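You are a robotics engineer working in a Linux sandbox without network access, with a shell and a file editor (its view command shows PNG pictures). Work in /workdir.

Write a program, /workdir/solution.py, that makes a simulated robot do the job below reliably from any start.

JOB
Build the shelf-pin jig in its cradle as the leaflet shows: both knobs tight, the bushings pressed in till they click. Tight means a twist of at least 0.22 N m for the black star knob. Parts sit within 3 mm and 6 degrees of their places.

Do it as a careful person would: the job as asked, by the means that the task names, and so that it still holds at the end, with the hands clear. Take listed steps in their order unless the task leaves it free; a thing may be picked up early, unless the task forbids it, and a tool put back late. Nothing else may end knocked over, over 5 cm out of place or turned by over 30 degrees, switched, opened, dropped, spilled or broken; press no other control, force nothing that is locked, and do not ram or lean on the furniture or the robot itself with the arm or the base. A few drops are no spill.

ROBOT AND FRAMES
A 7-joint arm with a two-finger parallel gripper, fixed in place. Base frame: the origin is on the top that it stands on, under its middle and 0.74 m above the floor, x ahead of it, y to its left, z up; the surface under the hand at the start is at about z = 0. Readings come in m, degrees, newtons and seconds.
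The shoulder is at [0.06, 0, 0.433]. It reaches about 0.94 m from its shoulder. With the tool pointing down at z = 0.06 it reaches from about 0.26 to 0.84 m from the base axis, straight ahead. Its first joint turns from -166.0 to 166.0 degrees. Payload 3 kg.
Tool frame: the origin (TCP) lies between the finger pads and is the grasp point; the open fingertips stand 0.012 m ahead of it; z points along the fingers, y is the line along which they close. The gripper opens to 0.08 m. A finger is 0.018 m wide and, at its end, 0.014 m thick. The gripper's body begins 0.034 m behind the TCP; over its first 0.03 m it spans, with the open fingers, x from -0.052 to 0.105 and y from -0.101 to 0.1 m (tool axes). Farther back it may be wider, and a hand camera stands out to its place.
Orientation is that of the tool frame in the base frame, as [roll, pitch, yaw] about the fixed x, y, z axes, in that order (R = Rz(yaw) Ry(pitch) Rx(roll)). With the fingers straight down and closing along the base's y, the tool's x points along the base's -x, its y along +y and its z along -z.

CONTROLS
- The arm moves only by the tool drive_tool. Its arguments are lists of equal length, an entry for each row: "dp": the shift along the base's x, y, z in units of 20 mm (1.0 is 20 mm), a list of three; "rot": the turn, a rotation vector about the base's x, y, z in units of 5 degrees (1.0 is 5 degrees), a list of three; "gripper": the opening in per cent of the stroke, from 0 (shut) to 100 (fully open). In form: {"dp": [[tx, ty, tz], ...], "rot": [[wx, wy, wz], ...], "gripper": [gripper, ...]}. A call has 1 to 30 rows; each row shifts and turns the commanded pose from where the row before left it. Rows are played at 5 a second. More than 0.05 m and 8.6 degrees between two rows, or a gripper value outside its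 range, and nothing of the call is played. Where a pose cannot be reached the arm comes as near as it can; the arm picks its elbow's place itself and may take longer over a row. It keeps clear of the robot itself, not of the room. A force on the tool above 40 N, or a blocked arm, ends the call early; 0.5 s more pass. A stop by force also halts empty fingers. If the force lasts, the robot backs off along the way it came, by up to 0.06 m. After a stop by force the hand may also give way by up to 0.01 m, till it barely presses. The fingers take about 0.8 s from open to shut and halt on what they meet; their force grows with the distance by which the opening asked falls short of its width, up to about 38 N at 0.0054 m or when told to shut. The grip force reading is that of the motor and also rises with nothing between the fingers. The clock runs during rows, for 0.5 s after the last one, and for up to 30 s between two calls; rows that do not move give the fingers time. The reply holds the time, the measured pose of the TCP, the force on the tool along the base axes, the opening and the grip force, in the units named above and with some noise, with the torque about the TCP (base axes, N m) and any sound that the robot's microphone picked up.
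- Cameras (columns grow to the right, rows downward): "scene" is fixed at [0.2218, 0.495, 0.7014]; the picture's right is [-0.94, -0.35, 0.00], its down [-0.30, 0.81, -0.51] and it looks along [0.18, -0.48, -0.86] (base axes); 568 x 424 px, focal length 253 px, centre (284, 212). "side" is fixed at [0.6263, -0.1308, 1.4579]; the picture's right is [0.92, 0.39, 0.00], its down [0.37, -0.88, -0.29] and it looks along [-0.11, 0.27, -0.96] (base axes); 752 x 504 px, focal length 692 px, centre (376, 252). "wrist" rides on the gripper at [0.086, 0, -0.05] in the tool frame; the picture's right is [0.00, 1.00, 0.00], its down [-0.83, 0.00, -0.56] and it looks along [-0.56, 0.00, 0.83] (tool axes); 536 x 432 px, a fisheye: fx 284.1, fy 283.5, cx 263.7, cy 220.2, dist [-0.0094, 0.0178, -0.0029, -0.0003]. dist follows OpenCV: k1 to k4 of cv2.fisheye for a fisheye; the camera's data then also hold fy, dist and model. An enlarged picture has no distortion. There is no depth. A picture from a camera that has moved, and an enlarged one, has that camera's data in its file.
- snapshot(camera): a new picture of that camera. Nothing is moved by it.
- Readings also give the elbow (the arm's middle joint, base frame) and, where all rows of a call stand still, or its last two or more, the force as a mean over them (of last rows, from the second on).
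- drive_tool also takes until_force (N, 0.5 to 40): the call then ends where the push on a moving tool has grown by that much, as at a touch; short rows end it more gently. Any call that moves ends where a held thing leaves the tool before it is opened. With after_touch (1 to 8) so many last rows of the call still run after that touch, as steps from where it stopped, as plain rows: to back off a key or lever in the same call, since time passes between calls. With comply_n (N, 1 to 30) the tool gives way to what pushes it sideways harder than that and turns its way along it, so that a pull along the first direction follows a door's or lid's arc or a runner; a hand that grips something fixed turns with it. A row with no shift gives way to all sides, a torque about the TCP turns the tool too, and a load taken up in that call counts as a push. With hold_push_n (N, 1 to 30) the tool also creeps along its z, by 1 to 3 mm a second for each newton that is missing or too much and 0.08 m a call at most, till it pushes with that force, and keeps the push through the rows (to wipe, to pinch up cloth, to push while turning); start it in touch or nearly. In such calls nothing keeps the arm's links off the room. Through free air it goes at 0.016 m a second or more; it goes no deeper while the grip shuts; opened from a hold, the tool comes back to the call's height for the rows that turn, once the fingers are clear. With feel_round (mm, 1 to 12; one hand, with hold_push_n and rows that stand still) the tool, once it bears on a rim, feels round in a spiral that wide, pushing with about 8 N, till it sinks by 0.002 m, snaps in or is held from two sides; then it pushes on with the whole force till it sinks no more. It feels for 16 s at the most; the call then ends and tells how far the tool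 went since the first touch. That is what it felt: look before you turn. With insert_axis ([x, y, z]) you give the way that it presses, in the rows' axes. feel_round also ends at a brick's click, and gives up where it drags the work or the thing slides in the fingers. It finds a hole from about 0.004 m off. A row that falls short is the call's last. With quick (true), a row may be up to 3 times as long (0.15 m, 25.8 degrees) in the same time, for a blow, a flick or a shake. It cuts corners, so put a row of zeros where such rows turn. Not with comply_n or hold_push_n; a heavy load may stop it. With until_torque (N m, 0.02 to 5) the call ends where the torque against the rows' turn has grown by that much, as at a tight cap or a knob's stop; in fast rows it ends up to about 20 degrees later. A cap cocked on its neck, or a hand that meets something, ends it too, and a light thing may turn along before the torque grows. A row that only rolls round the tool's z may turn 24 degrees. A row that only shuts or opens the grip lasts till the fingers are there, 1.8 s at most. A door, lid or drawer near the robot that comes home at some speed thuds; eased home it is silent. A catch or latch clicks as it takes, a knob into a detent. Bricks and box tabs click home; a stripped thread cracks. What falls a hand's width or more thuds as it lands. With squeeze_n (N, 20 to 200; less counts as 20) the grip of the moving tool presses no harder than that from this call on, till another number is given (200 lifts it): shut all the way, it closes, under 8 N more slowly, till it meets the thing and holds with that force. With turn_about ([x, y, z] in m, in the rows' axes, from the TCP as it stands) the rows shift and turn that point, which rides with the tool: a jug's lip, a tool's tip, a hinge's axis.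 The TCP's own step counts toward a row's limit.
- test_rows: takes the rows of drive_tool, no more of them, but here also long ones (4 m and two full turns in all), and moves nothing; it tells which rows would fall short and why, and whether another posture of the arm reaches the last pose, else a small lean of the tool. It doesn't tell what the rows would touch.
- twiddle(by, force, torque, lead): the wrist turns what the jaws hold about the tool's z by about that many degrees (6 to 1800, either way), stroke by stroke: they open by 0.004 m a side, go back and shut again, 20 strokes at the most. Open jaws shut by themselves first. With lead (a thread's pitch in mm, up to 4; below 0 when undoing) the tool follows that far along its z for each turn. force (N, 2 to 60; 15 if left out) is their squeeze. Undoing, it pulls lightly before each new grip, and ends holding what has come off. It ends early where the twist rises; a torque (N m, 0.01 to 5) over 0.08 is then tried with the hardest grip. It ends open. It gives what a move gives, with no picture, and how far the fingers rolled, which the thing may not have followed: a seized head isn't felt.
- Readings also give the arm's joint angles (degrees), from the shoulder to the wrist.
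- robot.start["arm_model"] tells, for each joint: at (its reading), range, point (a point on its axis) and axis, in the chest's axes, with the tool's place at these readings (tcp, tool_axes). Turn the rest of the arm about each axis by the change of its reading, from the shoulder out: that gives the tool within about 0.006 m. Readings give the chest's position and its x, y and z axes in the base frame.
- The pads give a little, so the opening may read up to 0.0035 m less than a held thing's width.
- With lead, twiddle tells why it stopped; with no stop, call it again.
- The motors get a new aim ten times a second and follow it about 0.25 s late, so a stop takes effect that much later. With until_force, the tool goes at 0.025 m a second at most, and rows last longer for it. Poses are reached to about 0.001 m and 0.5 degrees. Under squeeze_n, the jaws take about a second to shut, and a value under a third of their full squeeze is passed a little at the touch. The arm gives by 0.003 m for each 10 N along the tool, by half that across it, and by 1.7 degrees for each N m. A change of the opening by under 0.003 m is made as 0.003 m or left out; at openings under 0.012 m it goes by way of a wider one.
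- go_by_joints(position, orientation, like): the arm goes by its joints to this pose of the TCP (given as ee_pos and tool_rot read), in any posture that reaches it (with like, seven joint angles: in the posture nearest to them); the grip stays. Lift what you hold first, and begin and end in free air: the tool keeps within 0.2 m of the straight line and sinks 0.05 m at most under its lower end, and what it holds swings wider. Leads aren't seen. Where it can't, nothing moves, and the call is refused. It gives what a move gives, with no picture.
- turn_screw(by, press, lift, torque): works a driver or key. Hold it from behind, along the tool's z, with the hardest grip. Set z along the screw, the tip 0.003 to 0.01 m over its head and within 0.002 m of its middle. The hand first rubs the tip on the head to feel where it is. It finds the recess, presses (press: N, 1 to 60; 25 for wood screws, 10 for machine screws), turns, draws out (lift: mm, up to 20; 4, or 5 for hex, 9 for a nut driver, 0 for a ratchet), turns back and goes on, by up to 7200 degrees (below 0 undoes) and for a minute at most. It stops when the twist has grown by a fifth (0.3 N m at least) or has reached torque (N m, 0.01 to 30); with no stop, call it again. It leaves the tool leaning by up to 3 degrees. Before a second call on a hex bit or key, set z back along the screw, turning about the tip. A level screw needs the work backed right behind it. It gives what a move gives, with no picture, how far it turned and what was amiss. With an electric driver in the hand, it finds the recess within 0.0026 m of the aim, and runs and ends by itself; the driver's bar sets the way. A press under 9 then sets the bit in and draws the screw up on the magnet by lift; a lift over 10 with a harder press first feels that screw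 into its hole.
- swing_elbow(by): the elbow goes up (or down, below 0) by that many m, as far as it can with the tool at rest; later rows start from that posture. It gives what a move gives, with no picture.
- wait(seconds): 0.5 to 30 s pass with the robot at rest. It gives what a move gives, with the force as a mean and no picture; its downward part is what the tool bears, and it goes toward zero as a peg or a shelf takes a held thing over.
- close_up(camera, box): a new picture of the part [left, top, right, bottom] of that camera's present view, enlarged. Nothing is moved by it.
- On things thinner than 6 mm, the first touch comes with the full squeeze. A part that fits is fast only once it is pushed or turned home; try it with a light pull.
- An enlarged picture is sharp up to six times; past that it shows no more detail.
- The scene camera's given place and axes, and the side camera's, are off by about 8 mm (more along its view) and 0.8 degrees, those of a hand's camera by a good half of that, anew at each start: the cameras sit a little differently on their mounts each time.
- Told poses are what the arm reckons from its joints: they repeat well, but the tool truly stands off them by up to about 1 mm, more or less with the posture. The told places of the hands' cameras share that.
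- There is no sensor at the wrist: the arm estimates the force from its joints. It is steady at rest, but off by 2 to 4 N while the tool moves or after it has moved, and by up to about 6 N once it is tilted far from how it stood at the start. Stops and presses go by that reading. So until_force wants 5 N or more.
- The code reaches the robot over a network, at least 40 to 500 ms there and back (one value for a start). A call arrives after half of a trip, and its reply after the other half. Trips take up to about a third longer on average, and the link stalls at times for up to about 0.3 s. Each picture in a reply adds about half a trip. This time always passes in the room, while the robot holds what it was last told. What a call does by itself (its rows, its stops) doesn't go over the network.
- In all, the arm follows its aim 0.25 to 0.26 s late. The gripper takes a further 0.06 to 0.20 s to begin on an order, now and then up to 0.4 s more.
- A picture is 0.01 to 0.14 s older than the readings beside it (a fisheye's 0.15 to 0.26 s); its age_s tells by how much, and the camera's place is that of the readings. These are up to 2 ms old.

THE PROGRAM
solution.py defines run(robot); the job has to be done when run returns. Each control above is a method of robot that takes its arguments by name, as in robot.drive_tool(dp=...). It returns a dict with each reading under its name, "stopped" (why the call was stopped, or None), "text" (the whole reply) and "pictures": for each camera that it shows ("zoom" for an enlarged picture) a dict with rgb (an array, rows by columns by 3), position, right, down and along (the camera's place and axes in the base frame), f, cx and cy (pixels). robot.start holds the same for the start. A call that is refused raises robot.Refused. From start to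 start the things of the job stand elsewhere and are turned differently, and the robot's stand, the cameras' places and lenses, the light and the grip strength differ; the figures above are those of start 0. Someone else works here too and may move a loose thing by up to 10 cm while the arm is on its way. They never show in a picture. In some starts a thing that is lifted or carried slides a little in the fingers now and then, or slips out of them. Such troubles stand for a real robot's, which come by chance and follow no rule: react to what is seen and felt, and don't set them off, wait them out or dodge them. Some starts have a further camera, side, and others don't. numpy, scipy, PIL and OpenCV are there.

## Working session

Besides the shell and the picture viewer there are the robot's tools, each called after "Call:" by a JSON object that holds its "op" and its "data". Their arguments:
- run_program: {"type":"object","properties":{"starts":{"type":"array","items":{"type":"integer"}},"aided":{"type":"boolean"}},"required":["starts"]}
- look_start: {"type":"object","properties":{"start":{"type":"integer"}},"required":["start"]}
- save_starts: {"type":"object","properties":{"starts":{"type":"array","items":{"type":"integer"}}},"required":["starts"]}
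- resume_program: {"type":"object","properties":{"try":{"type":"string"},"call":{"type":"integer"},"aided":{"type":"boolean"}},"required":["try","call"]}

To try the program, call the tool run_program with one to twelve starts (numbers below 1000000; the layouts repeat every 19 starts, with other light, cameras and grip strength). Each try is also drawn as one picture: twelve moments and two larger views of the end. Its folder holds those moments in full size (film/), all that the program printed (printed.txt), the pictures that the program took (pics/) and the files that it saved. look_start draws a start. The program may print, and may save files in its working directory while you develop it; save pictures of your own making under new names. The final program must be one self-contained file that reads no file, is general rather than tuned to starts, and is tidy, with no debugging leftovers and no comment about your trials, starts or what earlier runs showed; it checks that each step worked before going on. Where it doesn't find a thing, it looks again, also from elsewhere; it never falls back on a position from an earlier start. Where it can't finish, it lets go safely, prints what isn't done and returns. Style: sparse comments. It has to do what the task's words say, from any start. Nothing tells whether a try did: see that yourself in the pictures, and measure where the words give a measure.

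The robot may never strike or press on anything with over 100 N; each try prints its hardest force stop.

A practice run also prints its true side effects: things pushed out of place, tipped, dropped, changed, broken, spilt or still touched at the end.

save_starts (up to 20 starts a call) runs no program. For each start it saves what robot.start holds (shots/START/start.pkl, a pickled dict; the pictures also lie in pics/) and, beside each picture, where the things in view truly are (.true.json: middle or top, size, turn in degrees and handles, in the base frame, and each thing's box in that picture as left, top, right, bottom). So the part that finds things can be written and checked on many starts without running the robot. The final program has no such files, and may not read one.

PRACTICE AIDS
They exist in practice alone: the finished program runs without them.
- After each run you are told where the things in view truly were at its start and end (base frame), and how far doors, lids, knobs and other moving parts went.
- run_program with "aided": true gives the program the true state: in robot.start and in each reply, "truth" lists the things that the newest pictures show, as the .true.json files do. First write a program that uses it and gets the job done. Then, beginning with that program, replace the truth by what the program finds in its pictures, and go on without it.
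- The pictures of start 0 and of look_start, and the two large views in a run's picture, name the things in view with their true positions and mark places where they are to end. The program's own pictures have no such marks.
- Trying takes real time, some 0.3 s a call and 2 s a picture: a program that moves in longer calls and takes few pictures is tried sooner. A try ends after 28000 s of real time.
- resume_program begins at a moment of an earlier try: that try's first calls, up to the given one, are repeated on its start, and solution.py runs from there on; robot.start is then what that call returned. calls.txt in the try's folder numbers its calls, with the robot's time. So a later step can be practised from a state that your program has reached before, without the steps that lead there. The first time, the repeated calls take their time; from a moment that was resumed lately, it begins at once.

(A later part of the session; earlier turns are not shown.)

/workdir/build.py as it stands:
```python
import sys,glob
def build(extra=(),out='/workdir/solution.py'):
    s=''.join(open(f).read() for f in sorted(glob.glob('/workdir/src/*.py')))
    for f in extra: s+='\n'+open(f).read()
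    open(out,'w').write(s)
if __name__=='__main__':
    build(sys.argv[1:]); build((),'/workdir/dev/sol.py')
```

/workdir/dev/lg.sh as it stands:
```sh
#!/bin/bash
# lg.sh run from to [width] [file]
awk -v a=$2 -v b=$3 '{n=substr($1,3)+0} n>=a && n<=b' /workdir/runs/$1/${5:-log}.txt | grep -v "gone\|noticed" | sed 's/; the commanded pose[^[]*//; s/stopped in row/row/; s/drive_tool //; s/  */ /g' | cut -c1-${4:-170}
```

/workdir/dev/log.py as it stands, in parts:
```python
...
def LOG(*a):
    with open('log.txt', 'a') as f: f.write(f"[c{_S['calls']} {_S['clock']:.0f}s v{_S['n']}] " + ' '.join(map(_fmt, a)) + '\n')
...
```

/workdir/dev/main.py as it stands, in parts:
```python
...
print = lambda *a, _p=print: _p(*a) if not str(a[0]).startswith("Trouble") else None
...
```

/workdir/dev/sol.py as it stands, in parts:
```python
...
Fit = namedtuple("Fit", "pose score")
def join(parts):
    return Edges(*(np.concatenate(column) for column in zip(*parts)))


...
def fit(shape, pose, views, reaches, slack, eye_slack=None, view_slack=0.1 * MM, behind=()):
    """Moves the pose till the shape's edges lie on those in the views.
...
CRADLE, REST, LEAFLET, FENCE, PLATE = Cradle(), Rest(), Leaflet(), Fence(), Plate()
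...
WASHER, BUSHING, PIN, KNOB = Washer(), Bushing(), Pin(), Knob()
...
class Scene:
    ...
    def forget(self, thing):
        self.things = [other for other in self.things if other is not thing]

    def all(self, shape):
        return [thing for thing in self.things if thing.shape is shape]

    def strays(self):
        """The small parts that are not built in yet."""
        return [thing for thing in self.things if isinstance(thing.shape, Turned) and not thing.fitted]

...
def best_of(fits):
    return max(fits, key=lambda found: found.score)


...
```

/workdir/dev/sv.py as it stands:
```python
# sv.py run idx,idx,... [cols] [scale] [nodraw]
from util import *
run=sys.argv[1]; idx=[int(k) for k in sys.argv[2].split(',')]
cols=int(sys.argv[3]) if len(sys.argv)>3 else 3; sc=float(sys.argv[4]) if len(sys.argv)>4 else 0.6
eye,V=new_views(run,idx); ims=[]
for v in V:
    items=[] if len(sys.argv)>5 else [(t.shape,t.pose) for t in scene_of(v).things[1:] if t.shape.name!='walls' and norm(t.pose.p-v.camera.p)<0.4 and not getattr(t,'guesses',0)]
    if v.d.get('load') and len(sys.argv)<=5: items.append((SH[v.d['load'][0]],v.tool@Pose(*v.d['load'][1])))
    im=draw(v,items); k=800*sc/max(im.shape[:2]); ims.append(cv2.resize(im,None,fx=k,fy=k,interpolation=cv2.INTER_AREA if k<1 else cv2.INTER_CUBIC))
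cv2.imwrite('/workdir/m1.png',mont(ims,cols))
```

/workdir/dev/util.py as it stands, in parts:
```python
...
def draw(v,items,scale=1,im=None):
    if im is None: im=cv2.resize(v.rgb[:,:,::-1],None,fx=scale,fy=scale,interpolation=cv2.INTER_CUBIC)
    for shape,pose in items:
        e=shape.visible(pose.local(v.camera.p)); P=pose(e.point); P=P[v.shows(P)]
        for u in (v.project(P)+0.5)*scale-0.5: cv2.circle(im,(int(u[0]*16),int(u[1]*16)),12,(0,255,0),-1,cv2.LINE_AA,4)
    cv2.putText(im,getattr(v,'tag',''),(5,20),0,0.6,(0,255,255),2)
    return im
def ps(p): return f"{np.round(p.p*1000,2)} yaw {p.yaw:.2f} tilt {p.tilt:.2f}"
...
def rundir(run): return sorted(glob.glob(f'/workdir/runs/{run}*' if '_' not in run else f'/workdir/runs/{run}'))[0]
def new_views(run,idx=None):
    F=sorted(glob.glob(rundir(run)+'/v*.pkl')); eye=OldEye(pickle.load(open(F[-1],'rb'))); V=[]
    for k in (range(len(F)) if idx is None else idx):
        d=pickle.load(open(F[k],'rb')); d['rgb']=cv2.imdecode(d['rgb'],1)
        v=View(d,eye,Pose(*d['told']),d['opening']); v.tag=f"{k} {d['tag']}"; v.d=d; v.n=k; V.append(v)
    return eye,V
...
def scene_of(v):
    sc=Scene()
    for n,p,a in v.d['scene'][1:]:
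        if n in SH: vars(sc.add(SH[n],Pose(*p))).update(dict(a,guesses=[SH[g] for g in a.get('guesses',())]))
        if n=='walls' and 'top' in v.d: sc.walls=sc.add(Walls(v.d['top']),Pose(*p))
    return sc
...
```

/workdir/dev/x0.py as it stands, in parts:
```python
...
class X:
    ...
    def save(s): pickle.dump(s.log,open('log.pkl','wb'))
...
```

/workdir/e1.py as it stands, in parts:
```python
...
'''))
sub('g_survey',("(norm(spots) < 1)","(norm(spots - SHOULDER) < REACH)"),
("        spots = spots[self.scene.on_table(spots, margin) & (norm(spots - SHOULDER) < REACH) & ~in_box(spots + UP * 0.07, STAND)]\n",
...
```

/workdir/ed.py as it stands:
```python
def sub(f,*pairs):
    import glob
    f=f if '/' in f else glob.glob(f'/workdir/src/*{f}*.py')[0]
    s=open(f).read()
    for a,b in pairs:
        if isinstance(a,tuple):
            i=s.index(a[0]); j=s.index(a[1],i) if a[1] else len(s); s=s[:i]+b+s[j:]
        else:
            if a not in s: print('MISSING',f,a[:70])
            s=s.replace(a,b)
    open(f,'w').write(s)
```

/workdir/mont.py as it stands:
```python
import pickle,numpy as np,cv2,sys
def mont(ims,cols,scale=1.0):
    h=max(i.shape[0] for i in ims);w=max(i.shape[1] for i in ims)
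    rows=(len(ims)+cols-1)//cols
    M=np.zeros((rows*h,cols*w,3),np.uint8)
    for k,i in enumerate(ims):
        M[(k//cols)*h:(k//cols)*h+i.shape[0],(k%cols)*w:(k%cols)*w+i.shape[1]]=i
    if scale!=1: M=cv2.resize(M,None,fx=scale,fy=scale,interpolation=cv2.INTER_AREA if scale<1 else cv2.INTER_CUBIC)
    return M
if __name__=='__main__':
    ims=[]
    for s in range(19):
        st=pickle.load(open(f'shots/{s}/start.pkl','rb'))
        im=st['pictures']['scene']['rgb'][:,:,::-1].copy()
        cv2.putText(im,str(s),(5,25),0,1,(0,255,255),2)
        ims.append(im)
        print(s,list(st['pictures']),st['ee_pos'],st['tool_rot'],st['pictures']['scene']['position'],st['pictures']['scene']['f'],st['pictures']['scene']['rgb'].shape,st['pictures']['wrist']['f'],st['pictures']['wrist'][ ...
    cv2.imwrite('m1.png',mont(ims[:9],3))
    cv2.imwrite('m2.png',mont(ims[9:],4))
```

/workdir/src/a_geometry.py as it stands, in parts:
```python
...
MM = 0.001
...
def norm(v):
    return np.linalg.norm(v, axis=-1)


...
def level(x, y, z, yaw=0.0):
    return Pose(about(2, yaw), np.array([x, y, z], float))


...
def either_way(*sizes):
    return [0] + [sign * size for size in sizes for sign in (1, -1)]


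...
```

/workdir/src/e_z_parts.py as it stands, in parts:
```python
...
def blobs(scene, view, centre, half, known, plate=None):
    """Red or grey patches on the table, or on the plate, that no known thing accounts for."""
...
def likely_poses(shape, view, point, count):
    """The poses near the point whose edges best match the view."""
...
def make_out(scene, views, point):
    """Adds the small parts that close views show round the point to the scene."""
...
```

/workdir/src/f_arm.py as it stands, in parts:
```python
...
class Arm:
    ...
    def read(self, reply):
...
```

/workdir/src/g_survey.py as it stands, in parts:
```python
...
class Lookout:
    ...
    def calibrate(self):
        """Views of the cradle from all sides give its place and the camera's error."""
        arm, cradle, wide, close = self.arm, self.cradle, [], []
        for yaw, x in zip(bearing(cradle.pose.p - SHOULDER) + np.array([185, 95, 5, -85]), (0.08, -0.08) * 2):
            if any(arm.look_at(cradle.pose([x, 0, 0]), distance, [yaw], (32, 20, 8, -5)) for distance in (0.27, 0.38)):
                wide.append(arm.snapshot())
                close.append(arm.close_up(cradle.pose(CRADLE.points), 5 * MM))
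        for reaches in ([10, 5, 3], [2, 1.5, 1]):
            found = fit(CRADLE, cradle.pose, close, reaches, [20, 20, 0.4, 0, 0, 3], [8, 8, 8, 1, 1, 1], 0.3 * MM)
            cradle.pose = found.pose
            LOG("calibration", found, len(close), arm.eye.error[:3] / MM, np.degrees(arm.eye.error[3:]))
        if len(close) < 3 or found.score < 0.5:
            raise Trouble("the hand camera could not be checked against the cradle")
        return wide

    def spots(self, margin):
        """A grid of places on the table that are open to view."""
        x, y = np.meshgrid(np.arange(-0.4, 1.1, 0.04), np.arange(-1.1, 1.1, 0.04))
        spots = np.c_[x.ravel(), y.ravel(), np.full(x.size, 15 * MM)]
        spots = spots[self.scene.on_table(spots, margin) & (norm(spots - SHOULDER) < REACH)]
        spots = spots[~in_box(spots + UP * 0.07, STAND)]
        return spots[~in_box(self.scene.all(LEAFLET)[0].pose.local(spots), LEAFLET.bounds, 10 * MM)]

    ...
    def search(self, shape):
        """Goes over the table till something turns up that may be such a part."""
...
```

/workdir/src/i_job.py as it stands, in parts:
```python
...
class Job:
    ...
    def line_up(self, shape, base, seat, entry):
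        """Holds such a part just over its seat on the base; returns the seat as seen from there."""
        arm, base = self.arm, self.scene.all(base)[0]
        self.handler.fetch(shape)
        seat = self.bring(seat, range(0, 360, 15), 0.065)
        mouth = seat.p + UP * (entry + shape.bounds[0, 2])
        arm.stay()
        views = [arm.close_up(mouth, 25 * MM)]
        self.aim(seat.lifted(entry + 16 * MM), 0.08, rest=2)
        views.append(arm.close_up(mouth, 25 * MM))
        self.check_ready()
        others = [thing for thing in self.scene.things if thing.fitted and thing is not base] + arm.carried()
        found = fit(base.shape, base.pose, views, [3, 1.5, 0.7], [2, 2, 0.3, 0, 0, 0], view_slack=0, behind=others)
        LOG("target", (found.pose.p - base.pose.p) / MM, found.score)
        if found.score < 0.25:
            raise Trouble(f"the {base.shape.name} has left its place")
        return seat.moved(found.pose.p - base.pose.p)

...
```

```bash
cd /workdir; for d in runs/03[45]*; do grep -h calibration $d/log.txt | tail -1 | sed "s/.*score/${d: -2}/"; done | tr -s ' '; cd dev; cat > t31.py <<'E'
from util import *
run=sys.argv[1]
eye,V=new_views(run,[5,7,9,11])
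_,(v,)=new_views(run,[13]); cr=scene_of(v).all(CRADLE)[0].pose
ims=[draw(v,[(CRADLE,cr)]) for v in V]
for reaches in ([2,1.5,1],[5,3,2],[2,1.5,1],[2,1.5,1],[1,1,0.7],[1,0.7,0.5],[1,0.7,0.5]):
    f=fit(CRADLE,cr,V,reaches,[20,20,0.4,0,0,3],[8,8,8,1,1,1],0.3*MM); cr=f.pose
    print(ps(cr),round(f.score,3),eye.error[:3]/MM,np.degrees(eye.error[3:]))
ims=[cv2.resize(i,(700,int(700*i.shape[0]/i.shape[1]))) for i in ims]; h=max(i.shape[0] for i in ims)
ims=[np.pad(i,((0,h-i.shape[0]),(0,0),(0,0))) for i in ims]
cv2.imwrite('/workdir/m1.png',np.vstack([np.hstack(ims[:2]),np.hstack(ims[2:])]))
for v in V: print(ps(v.tool))
E
python3 t31.py 035_start55
```

```text
40 0.71 4 [-4.2 -1.77 2.71] [ 0.07 -0.43 0.23]
42 0.76 4 [ 0.54 0.8 -3.15] [0.17 0.24 0.67]
43 0.80 4 [-2.08 -3.91 -1.34] [-0.24 -0.18 -0.62]
44 0.77 4 [-3.32 -1.1 4.16] [-0.06 -0.88 -0.26]
45 0.78 4 [-1.89 0.97 1.61] [-0.56 0.38 -0.07]
46 0.76 4 [-1.02 1.48 7.83] [-0.29 -0.11 0.23]
47 0.77 4 [-1.31 -3.63 -7.9 ] [ 0.41 -0.05 -0.19]
48 0.78 4 [-1.14 2.36 6.67] [-0.08 0.12 -0.35]
49 0.74 4 [-1.68 1.27 2.32] [ 0.21 -0.83 -0.36]
52 0.77 4 [ 0.74 -2.25 2.93] [ 0.01 -0.04 0.26]
50 0.77 4 [-1.61 3.64 -6.76] [ 0.48 -1.11 -0.25]
51 0.79 4 [-2.95 4.46 -1.66] [0.09 0.26 0.23]
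53 0.74 4 [-3.6 1.07 6.65] [-0.12 -0.26 -0.04]
54 0.78 4 [ 1.24 -0.99 -0.9 ] [-0.05 0.1 -0.05]
55 0.65 4 [ -8.59 -0.91 -10.1 ] [-0.08 1.01 -1.22]
56 0.80 4 [-0.33 4.75 -0.52] [ 0.24 0.32 -0.27]
57 0.78 4 [-3.34 -0.37 -6.19] [-0.19 -0.06 0. ]
58 0.75 4 [-1.33 0.03 -2.49] [-0.04 0.13 -0.37]
60 0.74 4 [-1.7 4.91 -0.77] [ 0.71 -0.03 0.35]
66 0.79 4 [ 3.44 -0.74 -0.65] [ 0.39 -0.25 0.54]
[272.81 443.84  -0.02] yaw -89.12 tilt 0.00 0.655 [ -8.59  -0.91 -10.1 ] [-0.08  1.01 -1.22]
[272.81 443.84  -0.02] yaw -89.13 tilt 0.00 0.655 [ -8.59  -0.91 -10.1 ] [-0.08  1.01 -1.22]
[272.81 443.84  -0.03] yaw -89.13 tilt 0.00 0.655 [ -8.58  -0.91 -10.1 ] [-0.08  1.01 -1.22]
[272.81 443.84  -0.03] yaw -89.12 tilt 0.00 0.655 [ -8.59  -0.91 -10.09] [-0.08  1.01 -1.22]
[272.81 443.84  -0.03] yaw -89.13 tilt 0.00 0.655 [ -8.59  -0.91 -10.09] [-0.08  1.01 -1.22]
[272.81 443.84  -0.03] yaw -89.13 tilt 0.00 0.655 [ -8.58  -0.91 -10.09] [-0.08  1.01 -1.22]
[272.81 443.84  -0.03] yaw -89.13 tilt 0.00 0.655 [ -8.59  -0.92 -10.09] [-0.08  1.01 -1.22]
[289.7  415.3  183.86] yaw 69.41 tilt 176.67
[324.69 506.66 183.98] yaw -20.55 tilt 176.60
[254.41 314.08 184.26] yaw -110.55 tilt 176.34
[223.87 542.   183.93] yaw 159.43 tilt 176.62
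```

View /workdir/m1.png

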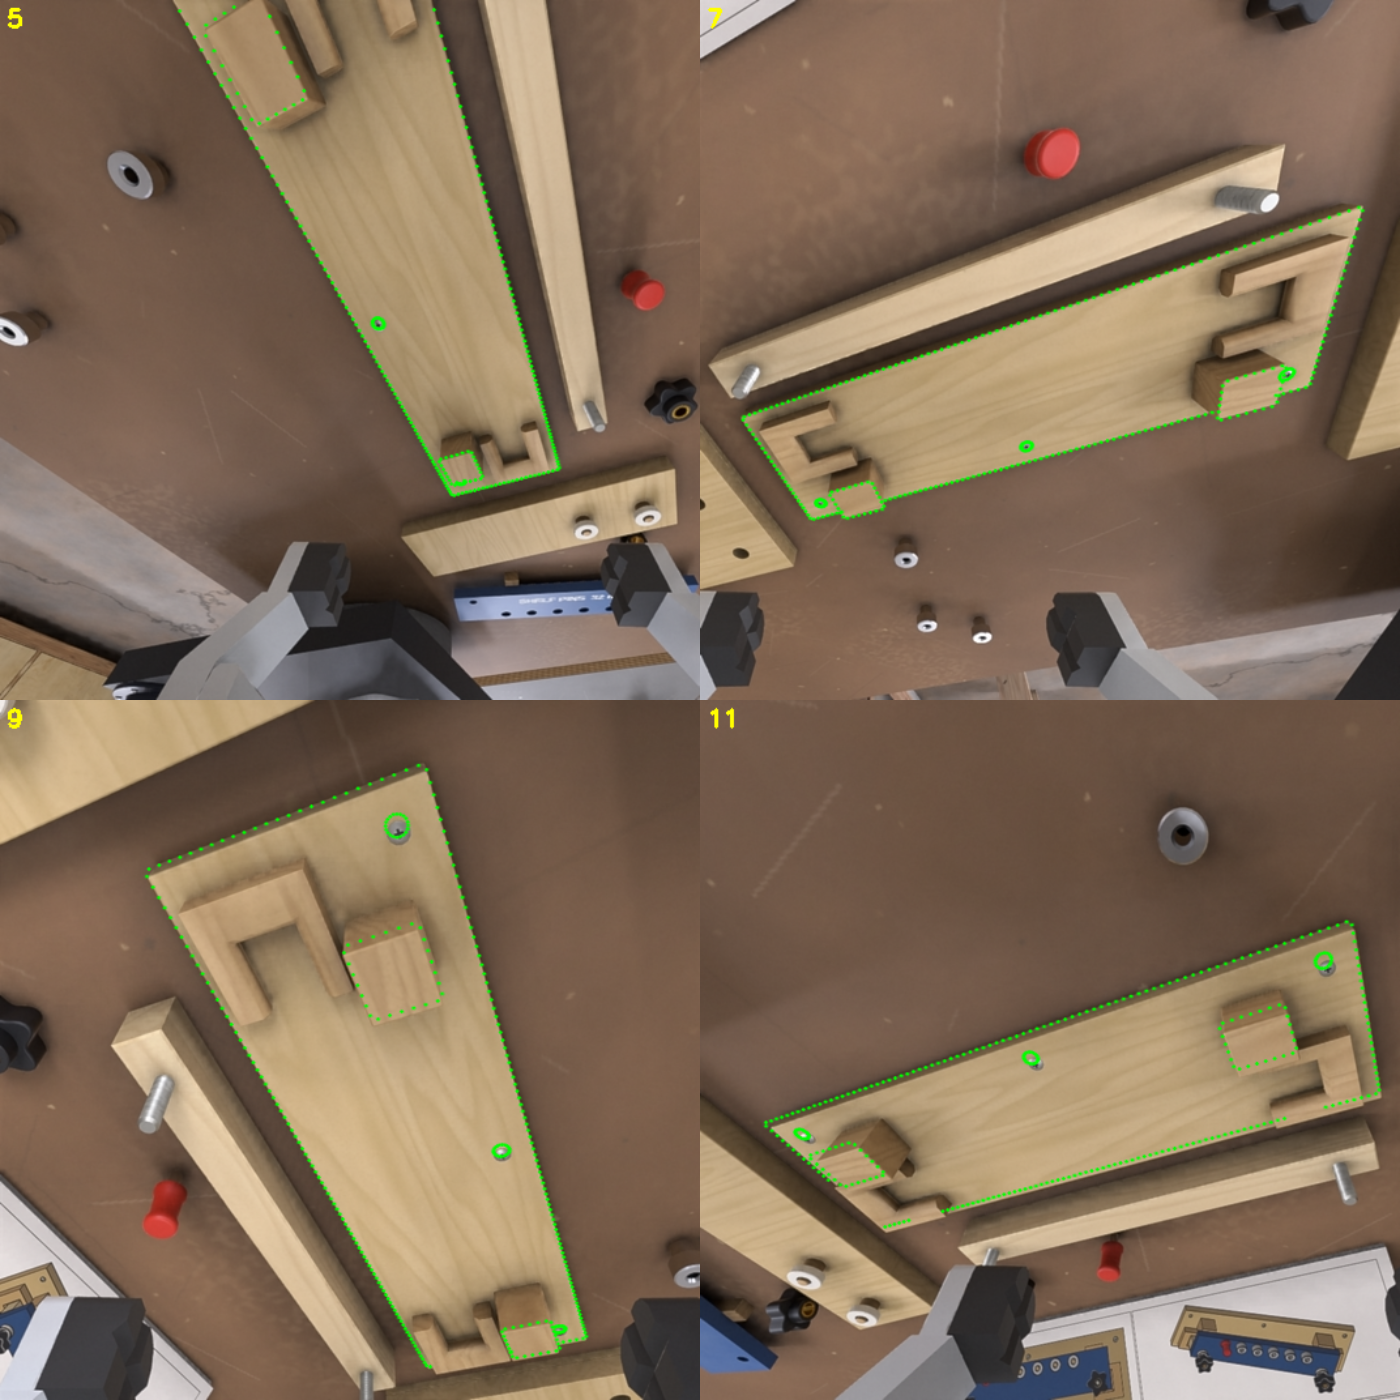

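```bash
cd /workdir/dev; cat > t32.py <<'E'
from util import *
import re,time
def one(run):
    L=open(rundir(run)+'/log.txt').read().split('\n')
    l=[x for x in L if '] cradle' in x][-1]; n=int(re.search(r' v(\d+)\]',l).group(1))
    p=np.array(re.search(r'cradle \[([^\]]*)\]',l).group(1).split(),float)*MM; yaw=float(re.search(r'yaw (\S+)',l).group(1))
    eye,V=new_views(run,[n+1,n+3,n+5,n+7]); out=[]
    t=time.time()
    for g in [np.zeros(6)]+[np.array([0,0,z*MM,np.radians(a),np.radians(b),0]) for z in (-5,5) for a in (-.6,.6) for b in (-.6,.6)]:
        eye.error=g; cr=level(*p,yaw)
        for reaches in ([10,5,3],[2,1.5,1]):
            f=fit(CRADLE,cr,V,reaches,[20,20,0.4,0,0,3],[8,8,8,1,1,1],0.3*MM); cr=f.pose
        out.append((f.score,cr,eye.error))
    b=max(out,key=lambda o:o[0])
    print(run[-11:],' '.join(f'{o[0]*100:.0f}' for o in out),'|',np.round(b[1].p[:2]/MM,1),round(b[1].yaw,2),np.round(b[2][:3]/MM,1),np.degrees(b[2][3:]),round(time.time()-t,1),flush=True)
for r in sorted(glob.glob('/workdir/runs/03[45]_*')+glob.glob('/workdir/runs/02[57]_*')): one(os.path.basename(r))
E
python3 t32.py | tr -s ' '
```

```text
025_start10 75 75 75 75 75 75 75 75 75 | [ 302.3 -417.8] -85.21 [ 1.3 -1.6 7.6] [ 0.2 -0.24 -0.27] 0.8
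025_start11 74 75 74 49 74 75 75 75 74 | [ 352. -185.6] -179.96 [1.8 3.2 5.6] [0.39 0.5 0.1 ] 0.8
025_start12 75 75 75 75 75 75 75 75 75 | [529.4 177.7] -131.55 [-3. -1.5 1.3] [ 0.4 -0.17 0.26] 0.8
025_start13 78 78 78 78 54 78 78 78 78 | [373.9 33.7] -42.83 [-2. -0. 3.9] [-0.22 -0.42 0.05] 0.8
025_start18 79 79 79 79 79 79 79 79 79 | [395.2 79.2] -129.95 [ 2. -2.2 -0.5] [-0.31 -0.36 0.02] 0.8
025_start3 73 73 73 73 73 73 73 73 73 | [519.9 180.7] -129.78 [-2.7 -2.8 4.4] [-0.01 0.49 -0.18] 0.8
025_start4 76 76 76 76 76 76 76 76 76 | [428.6 183.1] -0.53 [-1.1 0.7 -4. ] [ 0.21 0.43 -0.01] 0.8
025_start9 77 77 77 77 77 77 77 77 77 | [383.8 9.7] -138.85 [-1.3 -2.5 4.3] [ 0.39 0.02 -0.29] 0.8
027_start13 78 78 78 78 69 78 78 78 78 | [373.7 33.8] -42.85 [-1.9 -0.2 4. ] [-0.25 -0.42 0.07] 0.8
027_start18 79 79 79 79 79 79 79 79 79 | [395.2 79.1] -129.97 [ 2.2 -2.1 -0.6] [-0.3 -0.37 0.03] 0.8
027_start24 78 78 78 78 78 64 78 78 78 | [331.9 105. ] -129.44 [ 3.1 -1.1 1.1] [ 0. 0.06 -0.8 ] 0.8
027_start25 78 69 69 78 78 69 69 78 78 | [270.2 460.1] -95.24 [ 0.6 -3.9 -10. ] [ 0.24 -0.21 0.09] 0.8
027_start26 81 81 81 81 81 81 81 81 81 | [362.5 42.5] -131.42 [-0.3 2.4 -4.6] [ 0.16 -0.3 -0.3 ] 0.8
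027_start27 75 75 75 75 75 75 75 75 75 | [200.8 437.9] -83.6 [ 1. -0.5 -2.6] [-0.23 -0.06 -0.1 ] 0.8
027_start33 75 75 75 75 75 75 75 75 75 | [214.9 490.3] -84.72 [-4.1 -2.4 0.6] [ 0.48 0.22 -0.06] 0.8
027_start34 75 75 75 75 75 75 75 75 75 | [423.3 -7.6] -140.34 [-0.3 2.7 -0.4] [ 0.47 -0.19 0.07] 0.8
027_start35 78 78 78 78 78 78 78 77 78 | [480.5 84.1] -133.58 [ 1.8 -1.3 -6.3] [-0.46 0.1 -0.35] 0.8
027_start36 75 76 76 76 76 76 76 76 76 | [274.2 444.1] -89.97 [-2.8 -0.5 -4.2] [ 0.06 0.53 -0.39] 0.8
034_start40 71 71 71 71 54 71 71 71 71 | [400.3 306.7] 6.01 [-4.2 -1.8 2.7] [ 0.07 -0.42 0.24] 0.8
034_start42 76 76 76 76 76 76 76 76 76 | [427.9 182.8] -0.21 [ 0.5 0.8 -3.2] [0.17 0.24 0.67] 0.8
034_start43 80 80 80 80 80 80 80 80 80 | [331.7 104. ] -129.48 [-2.1 -3.9 -1.3] [-0.24 -0.18 -0.62] 0.8
034_start44 77 77 77 77 77 77 77 77 46 | [269.8 460. ] -95.44 [-3.3 -1.1 4.2] [-0.06 -0.88 -0.26] 0.8
034_start45 78 78 78 76 78 78 78 78 78 | [362.6 42.7] -131.41 [-1.9 1. 1.6] [-0.56 0.38 -0.07] 0.8
034_start46 76 76 76 76 76 76 76 76 76 | [201.3 437.2] -83.64 [-1. 1.5 7.8] [-0.29 -0.11 0.24] 0.8
034_start47 78 39 50 79 79 29 43 75 58 | [383.6 10. ] -138.94 [-1.4 -3.7 -7.8] [ 0.42 -0.03 -0.19] 0.8
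034_start48 78 78 78 78 78 78 78 78 78 | [ 302.1 -416.9] -85.18 [-1.1 2.4 6.7] [-0.08 0.12 -0.35] 0.8
034_start49 74 74 74 74 74 74 74 74 74 | [ 352.2 -185.5] -179.98 [-1.7 1.3 2.3] [ 0.21 -0.82 -0.36] 0.8
034_start52 77 77 77 77 77 77 77 77 77 | [215.3 489.8] -84.79 [ 0.7 -2.2 2.9] [ 0.01 -0.04 0.26] 0.8
035_start50 77 77 77 77 48 77 74 77 63 | [529.4 178.7] -131.59 [-1.6 3.6 -6.8] [ 0.48 -1.11 -0.25] 0.8
035_start51 79 79 79 79 79 79 79 79 79 | [373.7 33.3] -42.73 [-3. 4.5 -1.7] [0.09 0.26 0.23] 0.8
035_start53 74 74 74 74 56 74 74 74 57 | [424.5 -8.4] -140.36 [-3.6 1.1 6.6] [-0.12 -0.25 -0.04] 0.8
035_start54 78 78 78 78 78 78 78 78 78 | [481.8 85.8] -133.5 [ 1.2 -1. -0.9] [-0.05 0.1 -0.05] 0.8
035_start55 65 78 78 78 65 65 65 65 65 | [273.9 444.4] -89.92 [ -7.2 -2.7 -11.2] [-0.16 0.54 -0.59] 0.8
035_start56 80 80 80 80 80 80 80 80 80 | [394.3 79. ] -129.97 [-0.3 4.8 -0.6] [ 0.24 0.32 -0.27] 0.8
035_start57 77 77 77 78 77 76 77 77 77 | [425.2 269.2] 0.84 [-3.3 -0.4 -6.2] [-0.19 -0.06 0. ] 0.8
035_start58 75 75 75 75 75 75 75 75 75 | [385.2 232.7] -2.69 [-1.3 0.1 -2.4] [-0.04 0.13 -0.37] 0.8
035_start60 74 74 74 74 74 74 74 74 74 | [520.9 180.9] -129.84 [-1.7 4.9 -0.8] [ 0.71 -0.03 0.35] 0.7
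035_start66 79 79 79 79 79 79 79 79 79 | [384.3 10.1] -138.92 [ 3.4 -0.8 -0.6] [ 0.39 -0.25 0.54] 0.8
```

```bash
cd /workdir; python3 - <<'E'
from ed import sub
sub('g_survey',
(("        for reaches in ([10, 5, 3], [2, 1.5, 1]):","        if len(close) < 3"),
'''        guesses = itertools.product(either_way(7 * MM), either_way(0.01), either_way(0.01))
        found, arm.eye.error = max((self.refine([0, 0, *guess, 0], close) for guess in guesses),
                                   key=lambda result: result[0].score)
        cradle.pose = found.pose
        LOG("calibration", found, len(close), arm.eye.error[:3] / MM, np.degrees(arm.eye.error[3:]))
'''),
('''    def spots(self, margin):''','''    def refine(self, error, views):
        """The cradle's fit and the camera's error that a first guess at that error leads to."""
        found, self.arm.eye.error = Fit(self.cradle.pose, 0.0), np.array(error, float)
        for reaches in ([10, 5, 3], [2, 1.5, 1]):
            found = fit(CRADLE, found.pose, views, reaches, [20, 20, 0.4, 0, 0, 3], [8, 8, 8, 1, 1, 1], 0.3 * MM)
        return found, self.arm.eye.error

    def spots(self, margin):'''))
sub('i_job',
('''        found = fit(base.shape, base.pose, views, [3, 1.5, 0.7], [2, 2, 0.3, 0, 0, 0], view_slack=0, behind=others)
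''','''        found = best_of(fit(base.shape, base.pose, views, reaches, [2, 2, 0.3, 0, 0, 0], view_slack=0, behind=others)
                        for reaches in ([3, 1.5, 0.7], [7, 3, 1.5, 0.7]))
'''))
E
grep -n "def calibrate" -A28 src/g_survey.py; grep -h "target" runs/03[45]*/log.txt | awk '{print $NF}' | sort -n | head -24 | tr '\n' ' '; for s in 50 51 54 57 60; do echo; echo == $s; grep -B3 -A3 TROUBLE runs/035_start$s/log.txt | grep -v "gone\|recognised" | tr -s ' ' | cut -c1-180; done
```

```text
78:    def calibrate(self):
79-        """Views of the cradle from all sides give its place and the camera's error."""
80-        arm, cradle, wide, close = self.arm, self.cradle, [], []
81-        for yaw, x in zip(bearing(cradle.pose.p - SHOULDER) + np.array([185, 95, 5, -85]), (0.08, -0.08) * 2):
82-            if any(arm.look_at(cradle.pose([x, 0, 0]), distance, [yaw], (32, 20, 8, -5)) for distance in (0.27, 0.38)):
83-                wide.append(arm.snapshot())
84-                close.append(arm.close_up(cradle.pose(CRADLE.points), 5 * MM))
85-        guesses = itertools.product(either_way(7 * MM), either_way(0.01), either_way(0.01))
86-        found, arm.eye.error = max((self.refine([0, 0, *guess, 0], close) for guess in guesses),
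87-                                   key=lambda result: result[0].score)
88-        cradle.pose = found.pose
89-        LOG("calibration", found, len(close), arm.eye.error[:3] / MM, np.degrees(arm.eye.error[3:]))
90-        if len(close) < 3 or found.score < 0.5:
91-            raise Trouble("the hand camera could not be checked against the cradle")
92-        return wide
93-
94-    def refine(self, error, views):
95-        """The cradle's fit and the camera's error that a first guess at that error leads to."""
96-        found, self.arm.eye.error = Fit(self.cradle.pose, 0.0), np.array(error, float)
97-        for reaches in ([10, 5, 3], [2, 1.5, 1]):
98-            found = fit(CRADLE, found.pose, views, reaches, [20, 20, 0.4, 0, 0, 3], [8, 8, 8, 1, 1, 1], 0.3 * MM)
99-        return found, self.arm.eye.error
100-
101-    def spots(self, margin):
102-        """A grid of places on the table that are open to view."""
103-        x, y = np.meshgrid(np.arange(-0.4, 1.1, 0.04), np.arange(-1.1, 1.1, 0.04))
104-        spots = np.c_[x.ravel(), y.ravel(), np.full(x.size, 15 * MM)]
105-        spots = spots[self.scene.on_table(spots, margin) & (norm(spots - SHOULDER) < REACH)]
106-        spots = spots[~in_box(spots + UP * 0.07, STAND)]
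0.09307 0.09684 0.1016 0.1122 0.1192 0.1275 0.3473 0.4827 0.4864 0.5097 0.5142 0.5231 0.5287 0.5396 0.5435 0.5456 0.5514 0.5547 0.5556 0.5566 0.5589 0.5592 0.5663 0.5729 
== 50
[c69 119s v25] last look [614.77 71.16 13.65] yaw 21.41 tilt 0.3 score 0.73
[c72 126s v25] gripped 21.8 [0.6 0.16 6.65] yaw 180.00 tilt 179.5
[c73 128s v25] drive_tool [615.1 71.4 60.2] F [-0.6 -0.2 -0.2] w 0 stopped in row 4: the held thing left the tool; the commanded pose is now the measured one 
[c73 128s v25] TROUBLE the fence slipped out of the fingers
[c84 139s v29] located fence [613.51 71.38 14. ] yaw 21.49 tilt 0.1 score 0.80
[c87 145s v29] grasp fence [613.51 71.38 14. ] yaw 21.49 tilt 0.1 tool [613.5 71.38 20.5 ] yaw 21.49 tilt 179.9 [ -1.5 39.4 7.3 121. -13.6 20.4 -184.5]
[c89 146s v30] last look [613.73 71.7 13.66] yaw 21.45 tilt 0.1 score 0.76

== 51
[c298 439s v72] grasp washer [548.96 -94.31 29.71] yaw -39.84 tilt 27.1@116 tool [547.72 -91.79 38.17] yaw 116.27 tilt 158.0@-64 [ 35.6 40. -33.6 142.2 7. -3.8 66.3]
[c300 440s v73] last look [550.52 -97.45 29.79] yaw -39.84 tilt 27.1@116 score 0.34
[c301 440s v74] TROUBLE the washer is not where it was
[c312 452s v78] grasp washer [549.14 -94.36 29.37] yaw 73.95 tilt 26.4@123 tool [547.59 -92.01 37.82] yaw 123.46 tilt 158.0@-57 [ 31.9 39.4 -27.5 142.6 24.8 -8. 43. ]
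[c314 453s v79] last look [551.24 -97.73 29.43] yaw 73.94 tilt 26.4@123 score 0.32
[c315 453s v80] TROUBLE the washer is not where it was
[c326 465s v84] grasp washer [549.1 -94.36 29.19] yaw -105.49 tilt 0.7 tool [549.1 -94.36 36.69] yaw -159.49 tilt 180.0 [-10.7 31.2 -0.1 134.3 0.8 14.5 -32.2]
[c328 466s v85] last look [549.02 -94.33 29.3 ] yaw -105.48 tilt 0.7 score 0.82

== 54
[c453 935s v116] grasp bushing [365.18 251.48 10.34] yaw 127.71 tilt 0.7 tool [365.19 251.42 23.84] yaw -88.29 tilt 180.0 [ 39.4 26.9 -0.1 151.7 -1.1 1.6 -51.3]
[c455 937s v117] last look [365.22 251.55 10.39] yaw 127.71 tilt 0.7 score 0.78
[c458 944s v117] gripped 0 [ 0.13 -0.77 14.02] yaw 144.20 tilt 179.5
[c459 946s v117] TROUBLE the fingers missed the bushing
[c480 972s v125] grasp bushing [464.43 326.66 10.69] yaw 149.67 tilt 0.5 tool [464.46 326.62 24.18] yaw -66.33 tilt 180.0 [ 36.4 35.3 1.9 129.3 -4.6 15.5 -71.4]
--
[c691 1293s v173] last look [806.91 271.74 16.7 ] yaw -80.66 tilt 5.1@-30 score 0.90
[c694 1301s v173] gripped 18.4 [-5.67 -0.35 12.7 ] yaw 57.34 tilt 152.9@1
[c695 1304s v173] drive_tool [807.5 271.9 70.4] F [-3. 1.7 -0.3] w 0 stopped in row 4: the held thing left the tool; the commanded pose is now the measured one 
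[c695 1304s v173] TROUBLE the bushing slipped out of the fingers
[c715 1335s v181] grasp bushing [869.93 256.2 9.44] yaw 63.24 tilt 89.3@153 tool [858.23 258.59 17.7 ] yaw 0.50 tilt 148.0@0 [ 26.4 71.4 -11.6 70.8 -13.4 9. -142.2]

== 57
[c306 441s v84] grasp knob [592.31 342.51 11.12] yaw 0.81 tilt 0.6 tool [592.36 342.49 21.62] yaw -134.19 tilt 180.0 [ 28.2 46.9 4.5 104.1 -6.8 29.3 -8.6]
[c308 442s v85] last look [592.41 342.31 11.21] yaw 1.17 tilt 0.6 score 0.74
[c311 450s v85] gripped 0 [ 0.23 0.01 11.09] yaw -134.96 tilt 179.5
[c312 451s v85] TROUBLE the fingers missed the knob
[c336 481s v93] grasp knob [-40.07 500.37 11.42] yaw -29.75 tilt 0.4 tool [-40.06 500.34 21.92] yaw -47.75 tilt 180.0 [101.1 34.7 0.2 131. -0.3 14.5 -30.9]
--
[c555 978s v141] grasp bushing [304.42 327.18 10.06] yaw 4.39 tilt 0.4 tool [304.22 330.19 26.56] yaw -85.61 tilt 180.0 [ 55. 27.1 -0.2 149.4 6.3 3.4 -46.1]
[c557 980s v142] last look [303.24 326.21 10.05] yaw 4.39 tilt 0.4 score 0.33
[c558 980s v143] TROUBLE the bushing is not where it was
[c571 998s v147] grasp bushing [304.51 327.67 10.41] yaw 123.98 tilt 0.3 tool [304.64 330.66 23.91] yaw -92.02 tilt 180.0 [ 55. 27.6 -0.4 149.3 5.5 2.9 -38.8]
[c573 999s v148] last look [306.35 327.25 10.39] yaw 123.98 tilt 0.3 score 0.31
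[c574 999s v149] TROUBLE the bushing is not where it was
[c587 1017s v153] grasp bushing [304.29 327.68 9.97] yaw 124.31 tilt 0.3 tool [304.41 330.67 24.97] yaw -91.69 tilt 180.0 [ 55.9 27.5 -1.1 149.1 5.5 3.7 -39. ]
[c589 1018s v154] last look [307.99 326.92 9.95] yaw 124.31 tilt 0.3 score 0.38
--
[c632 1076s v164] last look [359.24 377.09 10.05] yaw -59.13 tilt 0.2 score 0.76
[c635 1082s v164] gripped 18.4 [ 0.25 0.26 13.75] yaw -179.97 tilt 179.6
[c636 1084s v164] drive_tool [358.7 376.6 63.9] F [ 0.3 -0.5 0. ] w 0 stopped in row 4: the held thing left the tool; the commanded pose is now the measured one 
[c636 1084s v164] TROUBLE the bushing slipped out of the fingers
[c658 1109s v172] grasp bushing [358.91 377.63 10.35] yaw -62.87 tilt 0.3 tool [358.88 377.63 23.85] yaw 117.13 tilt 180.0 [ 61.6 32.6 -6.8 136. 18.6 12.3 100.4]

== 60
[c427 671s v112] grasp knob [ 396.44 -343.54 11.43] yaw -173.40 tilt 0.3 tool [ 396.41 -343.53 21.93] yaw -119.40 tilt 180.0 [ -47.9 32.5 1.6 136.7 -3.8 10.7 -103.3]
[c429 672s v113] last look [ 396.14 -343.21 11.43] yaw -173.39 tilt 0.3 score 0.06
[c430 672s v114] TROUBLE the knob is not where it was
[c441 683s v118] grasp knob [ 466.22 -353.97 11.36] yaw 41.73 tilt 0.3 tool [ 466.19 -353.96 21.86] yaw -48.27 tilt 180.0 [ -41.5 37.2 0.4 125.2 -0.9 17.7 -172. ]
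[c443 684s v119] last look [ 466.52 -354.06 11.28] yaw 41.75 tilt 0.3 score 0.82
```

```bash
cd /workdir; dev/lg.sh 035_start51 280 330 150 | grep recog; dev/lg.sh 035_start57 589 600 150; cd dev; python3 sv.py 035_start57 141,147,153 3 0.7; cp ../m1.png ../m2.png;  python3 sv.py 035_start51 69,71,72 3 0.7; python3 - <<'E'
from PIL import Image
a=Image.open('/workdir/m1.png');b=Image.open('/workdir/m2.png');m=Image.new('RGB',(max(a.width,b.width),a.height+b.height));m.paste(a,(0,0));m.paste(b,(0,a.height));m.thumbnail((1400,1400));m.save('/workdir/m1.png')
E
```

```text
[c295 434s v72] recognised washer [548.96 -94.31 29.71] yaw -39.84 tilt 27.1@116 score 0.53 [washer; bushing] 
[c309 447s v78] recognised washer [549.14 -94.36 29.37] yaw 73.95 tilt 26.4@123 score 0.53 [washer; bushing] 
[c323 461s v84] recognised washer [549.1 -94.36 29.19] yaw -105.49 tilt 0.7 score 0.55 [washer; bushing] 
[c589 1018s v154] last look [307.99 326.92 9.95] yaw 124.31 tilt 0.3 score 0.38
[c592 1025s v154] gripped 18.4 [ 2.49 0.23 15.35] yaw 143.89 tilt 179.7
[c596 1030s v155] in hand [ 1.82 0.06 21.8 ] yaw 143.93 tilt 179.4 score 0.79 [ 0.01 -0.01 -1. ] 18
[c598 1034s v155] bring [347.48 252.08 81.78] yaw -170.25 tilt 179.4 [ 43.7 13.5 -1.9 157.1 2.7 10.3 29.4]
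```

View /workdir/m1.png

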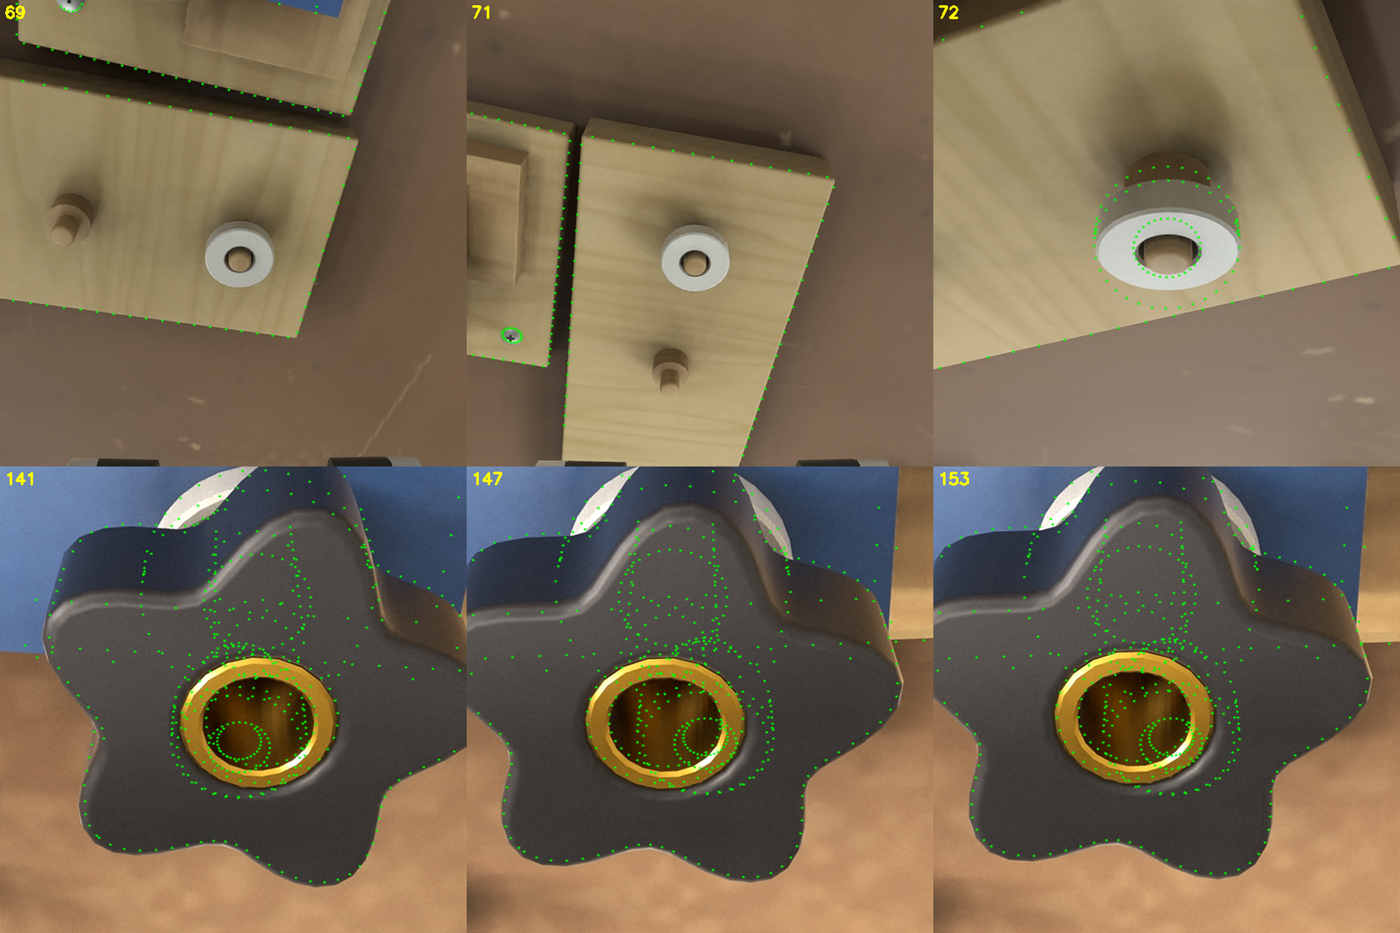

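```bash
cd /workdir/dev; cat > t33.py <<'E'
from util import *
for idx in ([69,71],[75,77],[81,83]):
    eye,V=new_views('035_start51',idx); sc=scene_of(V[1])
    for t in sc.strays(): sc.forget(t)
    p=np.array([.549,-.094,.029])
    f=fit(WASHER,level(*p),V,[2,1.5,1],[3,3,3,10,10,10],view_slack=0.4*MM); print('level',ps(f.pose),f.score)
    b=[b for b in blobs(sc,V[0],p,0.09,sc.things) if norm((b.point-p)[:2])<0.03][0]
    print([round(q.tilt) for q in likely_poses(WASHER,V[0],b.point,6)])
    make_out(sc,V,p)
E
python3 t33.py; cd ..; grep -h "recognised washer" runs/03[45]*/log.txt | sed 's/.*tilt //' | awk '{split($1,a,"@"); print a[1], $3}' | sort -n | awk '$1>4' | tr '\n' ';'; grep -h "recognised washer" runs/03[45]*/log.txt | wc -l
```

```text
level [548.96 -94.31  29.76] yaw -0.00 tilt 0.17 0.8195122732642482
[12, 41, 34, 60, 34, 20]
  recognised washer [548.97 -94.31  29.71] yaw -39.89 tilt 27.1@117 score 0.53 [washer; bushing] 
level [548.98 -94.36  29.65] yaw 0.00 tilt 0.49 0.7947465339406226
[10, 35, 41, 60, 20, 170]
  recognised washer [549.23 -94.38  29.26] yaw 72.64 tilt 25.2@111 score 0.53 [washer; bushing] 
level [549.1  -94.35  29.18] yaw -0.00 tilt 0.71 0.8013575053946027
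[11, 39, 36, 59, 25, 20]
  recognised washer [549.1  -94.35  29.19] yaw -158.57 tilt 0.7 score 0.55 [washer; bushing] 
26.3 0.53;26.4 0.53;27.1 0.53;38.6 0.33;49.2 0.33;49.6 0.33;83.2 0.04;84.9 0.21;86.5 0.22;148.3 0.52;56
```

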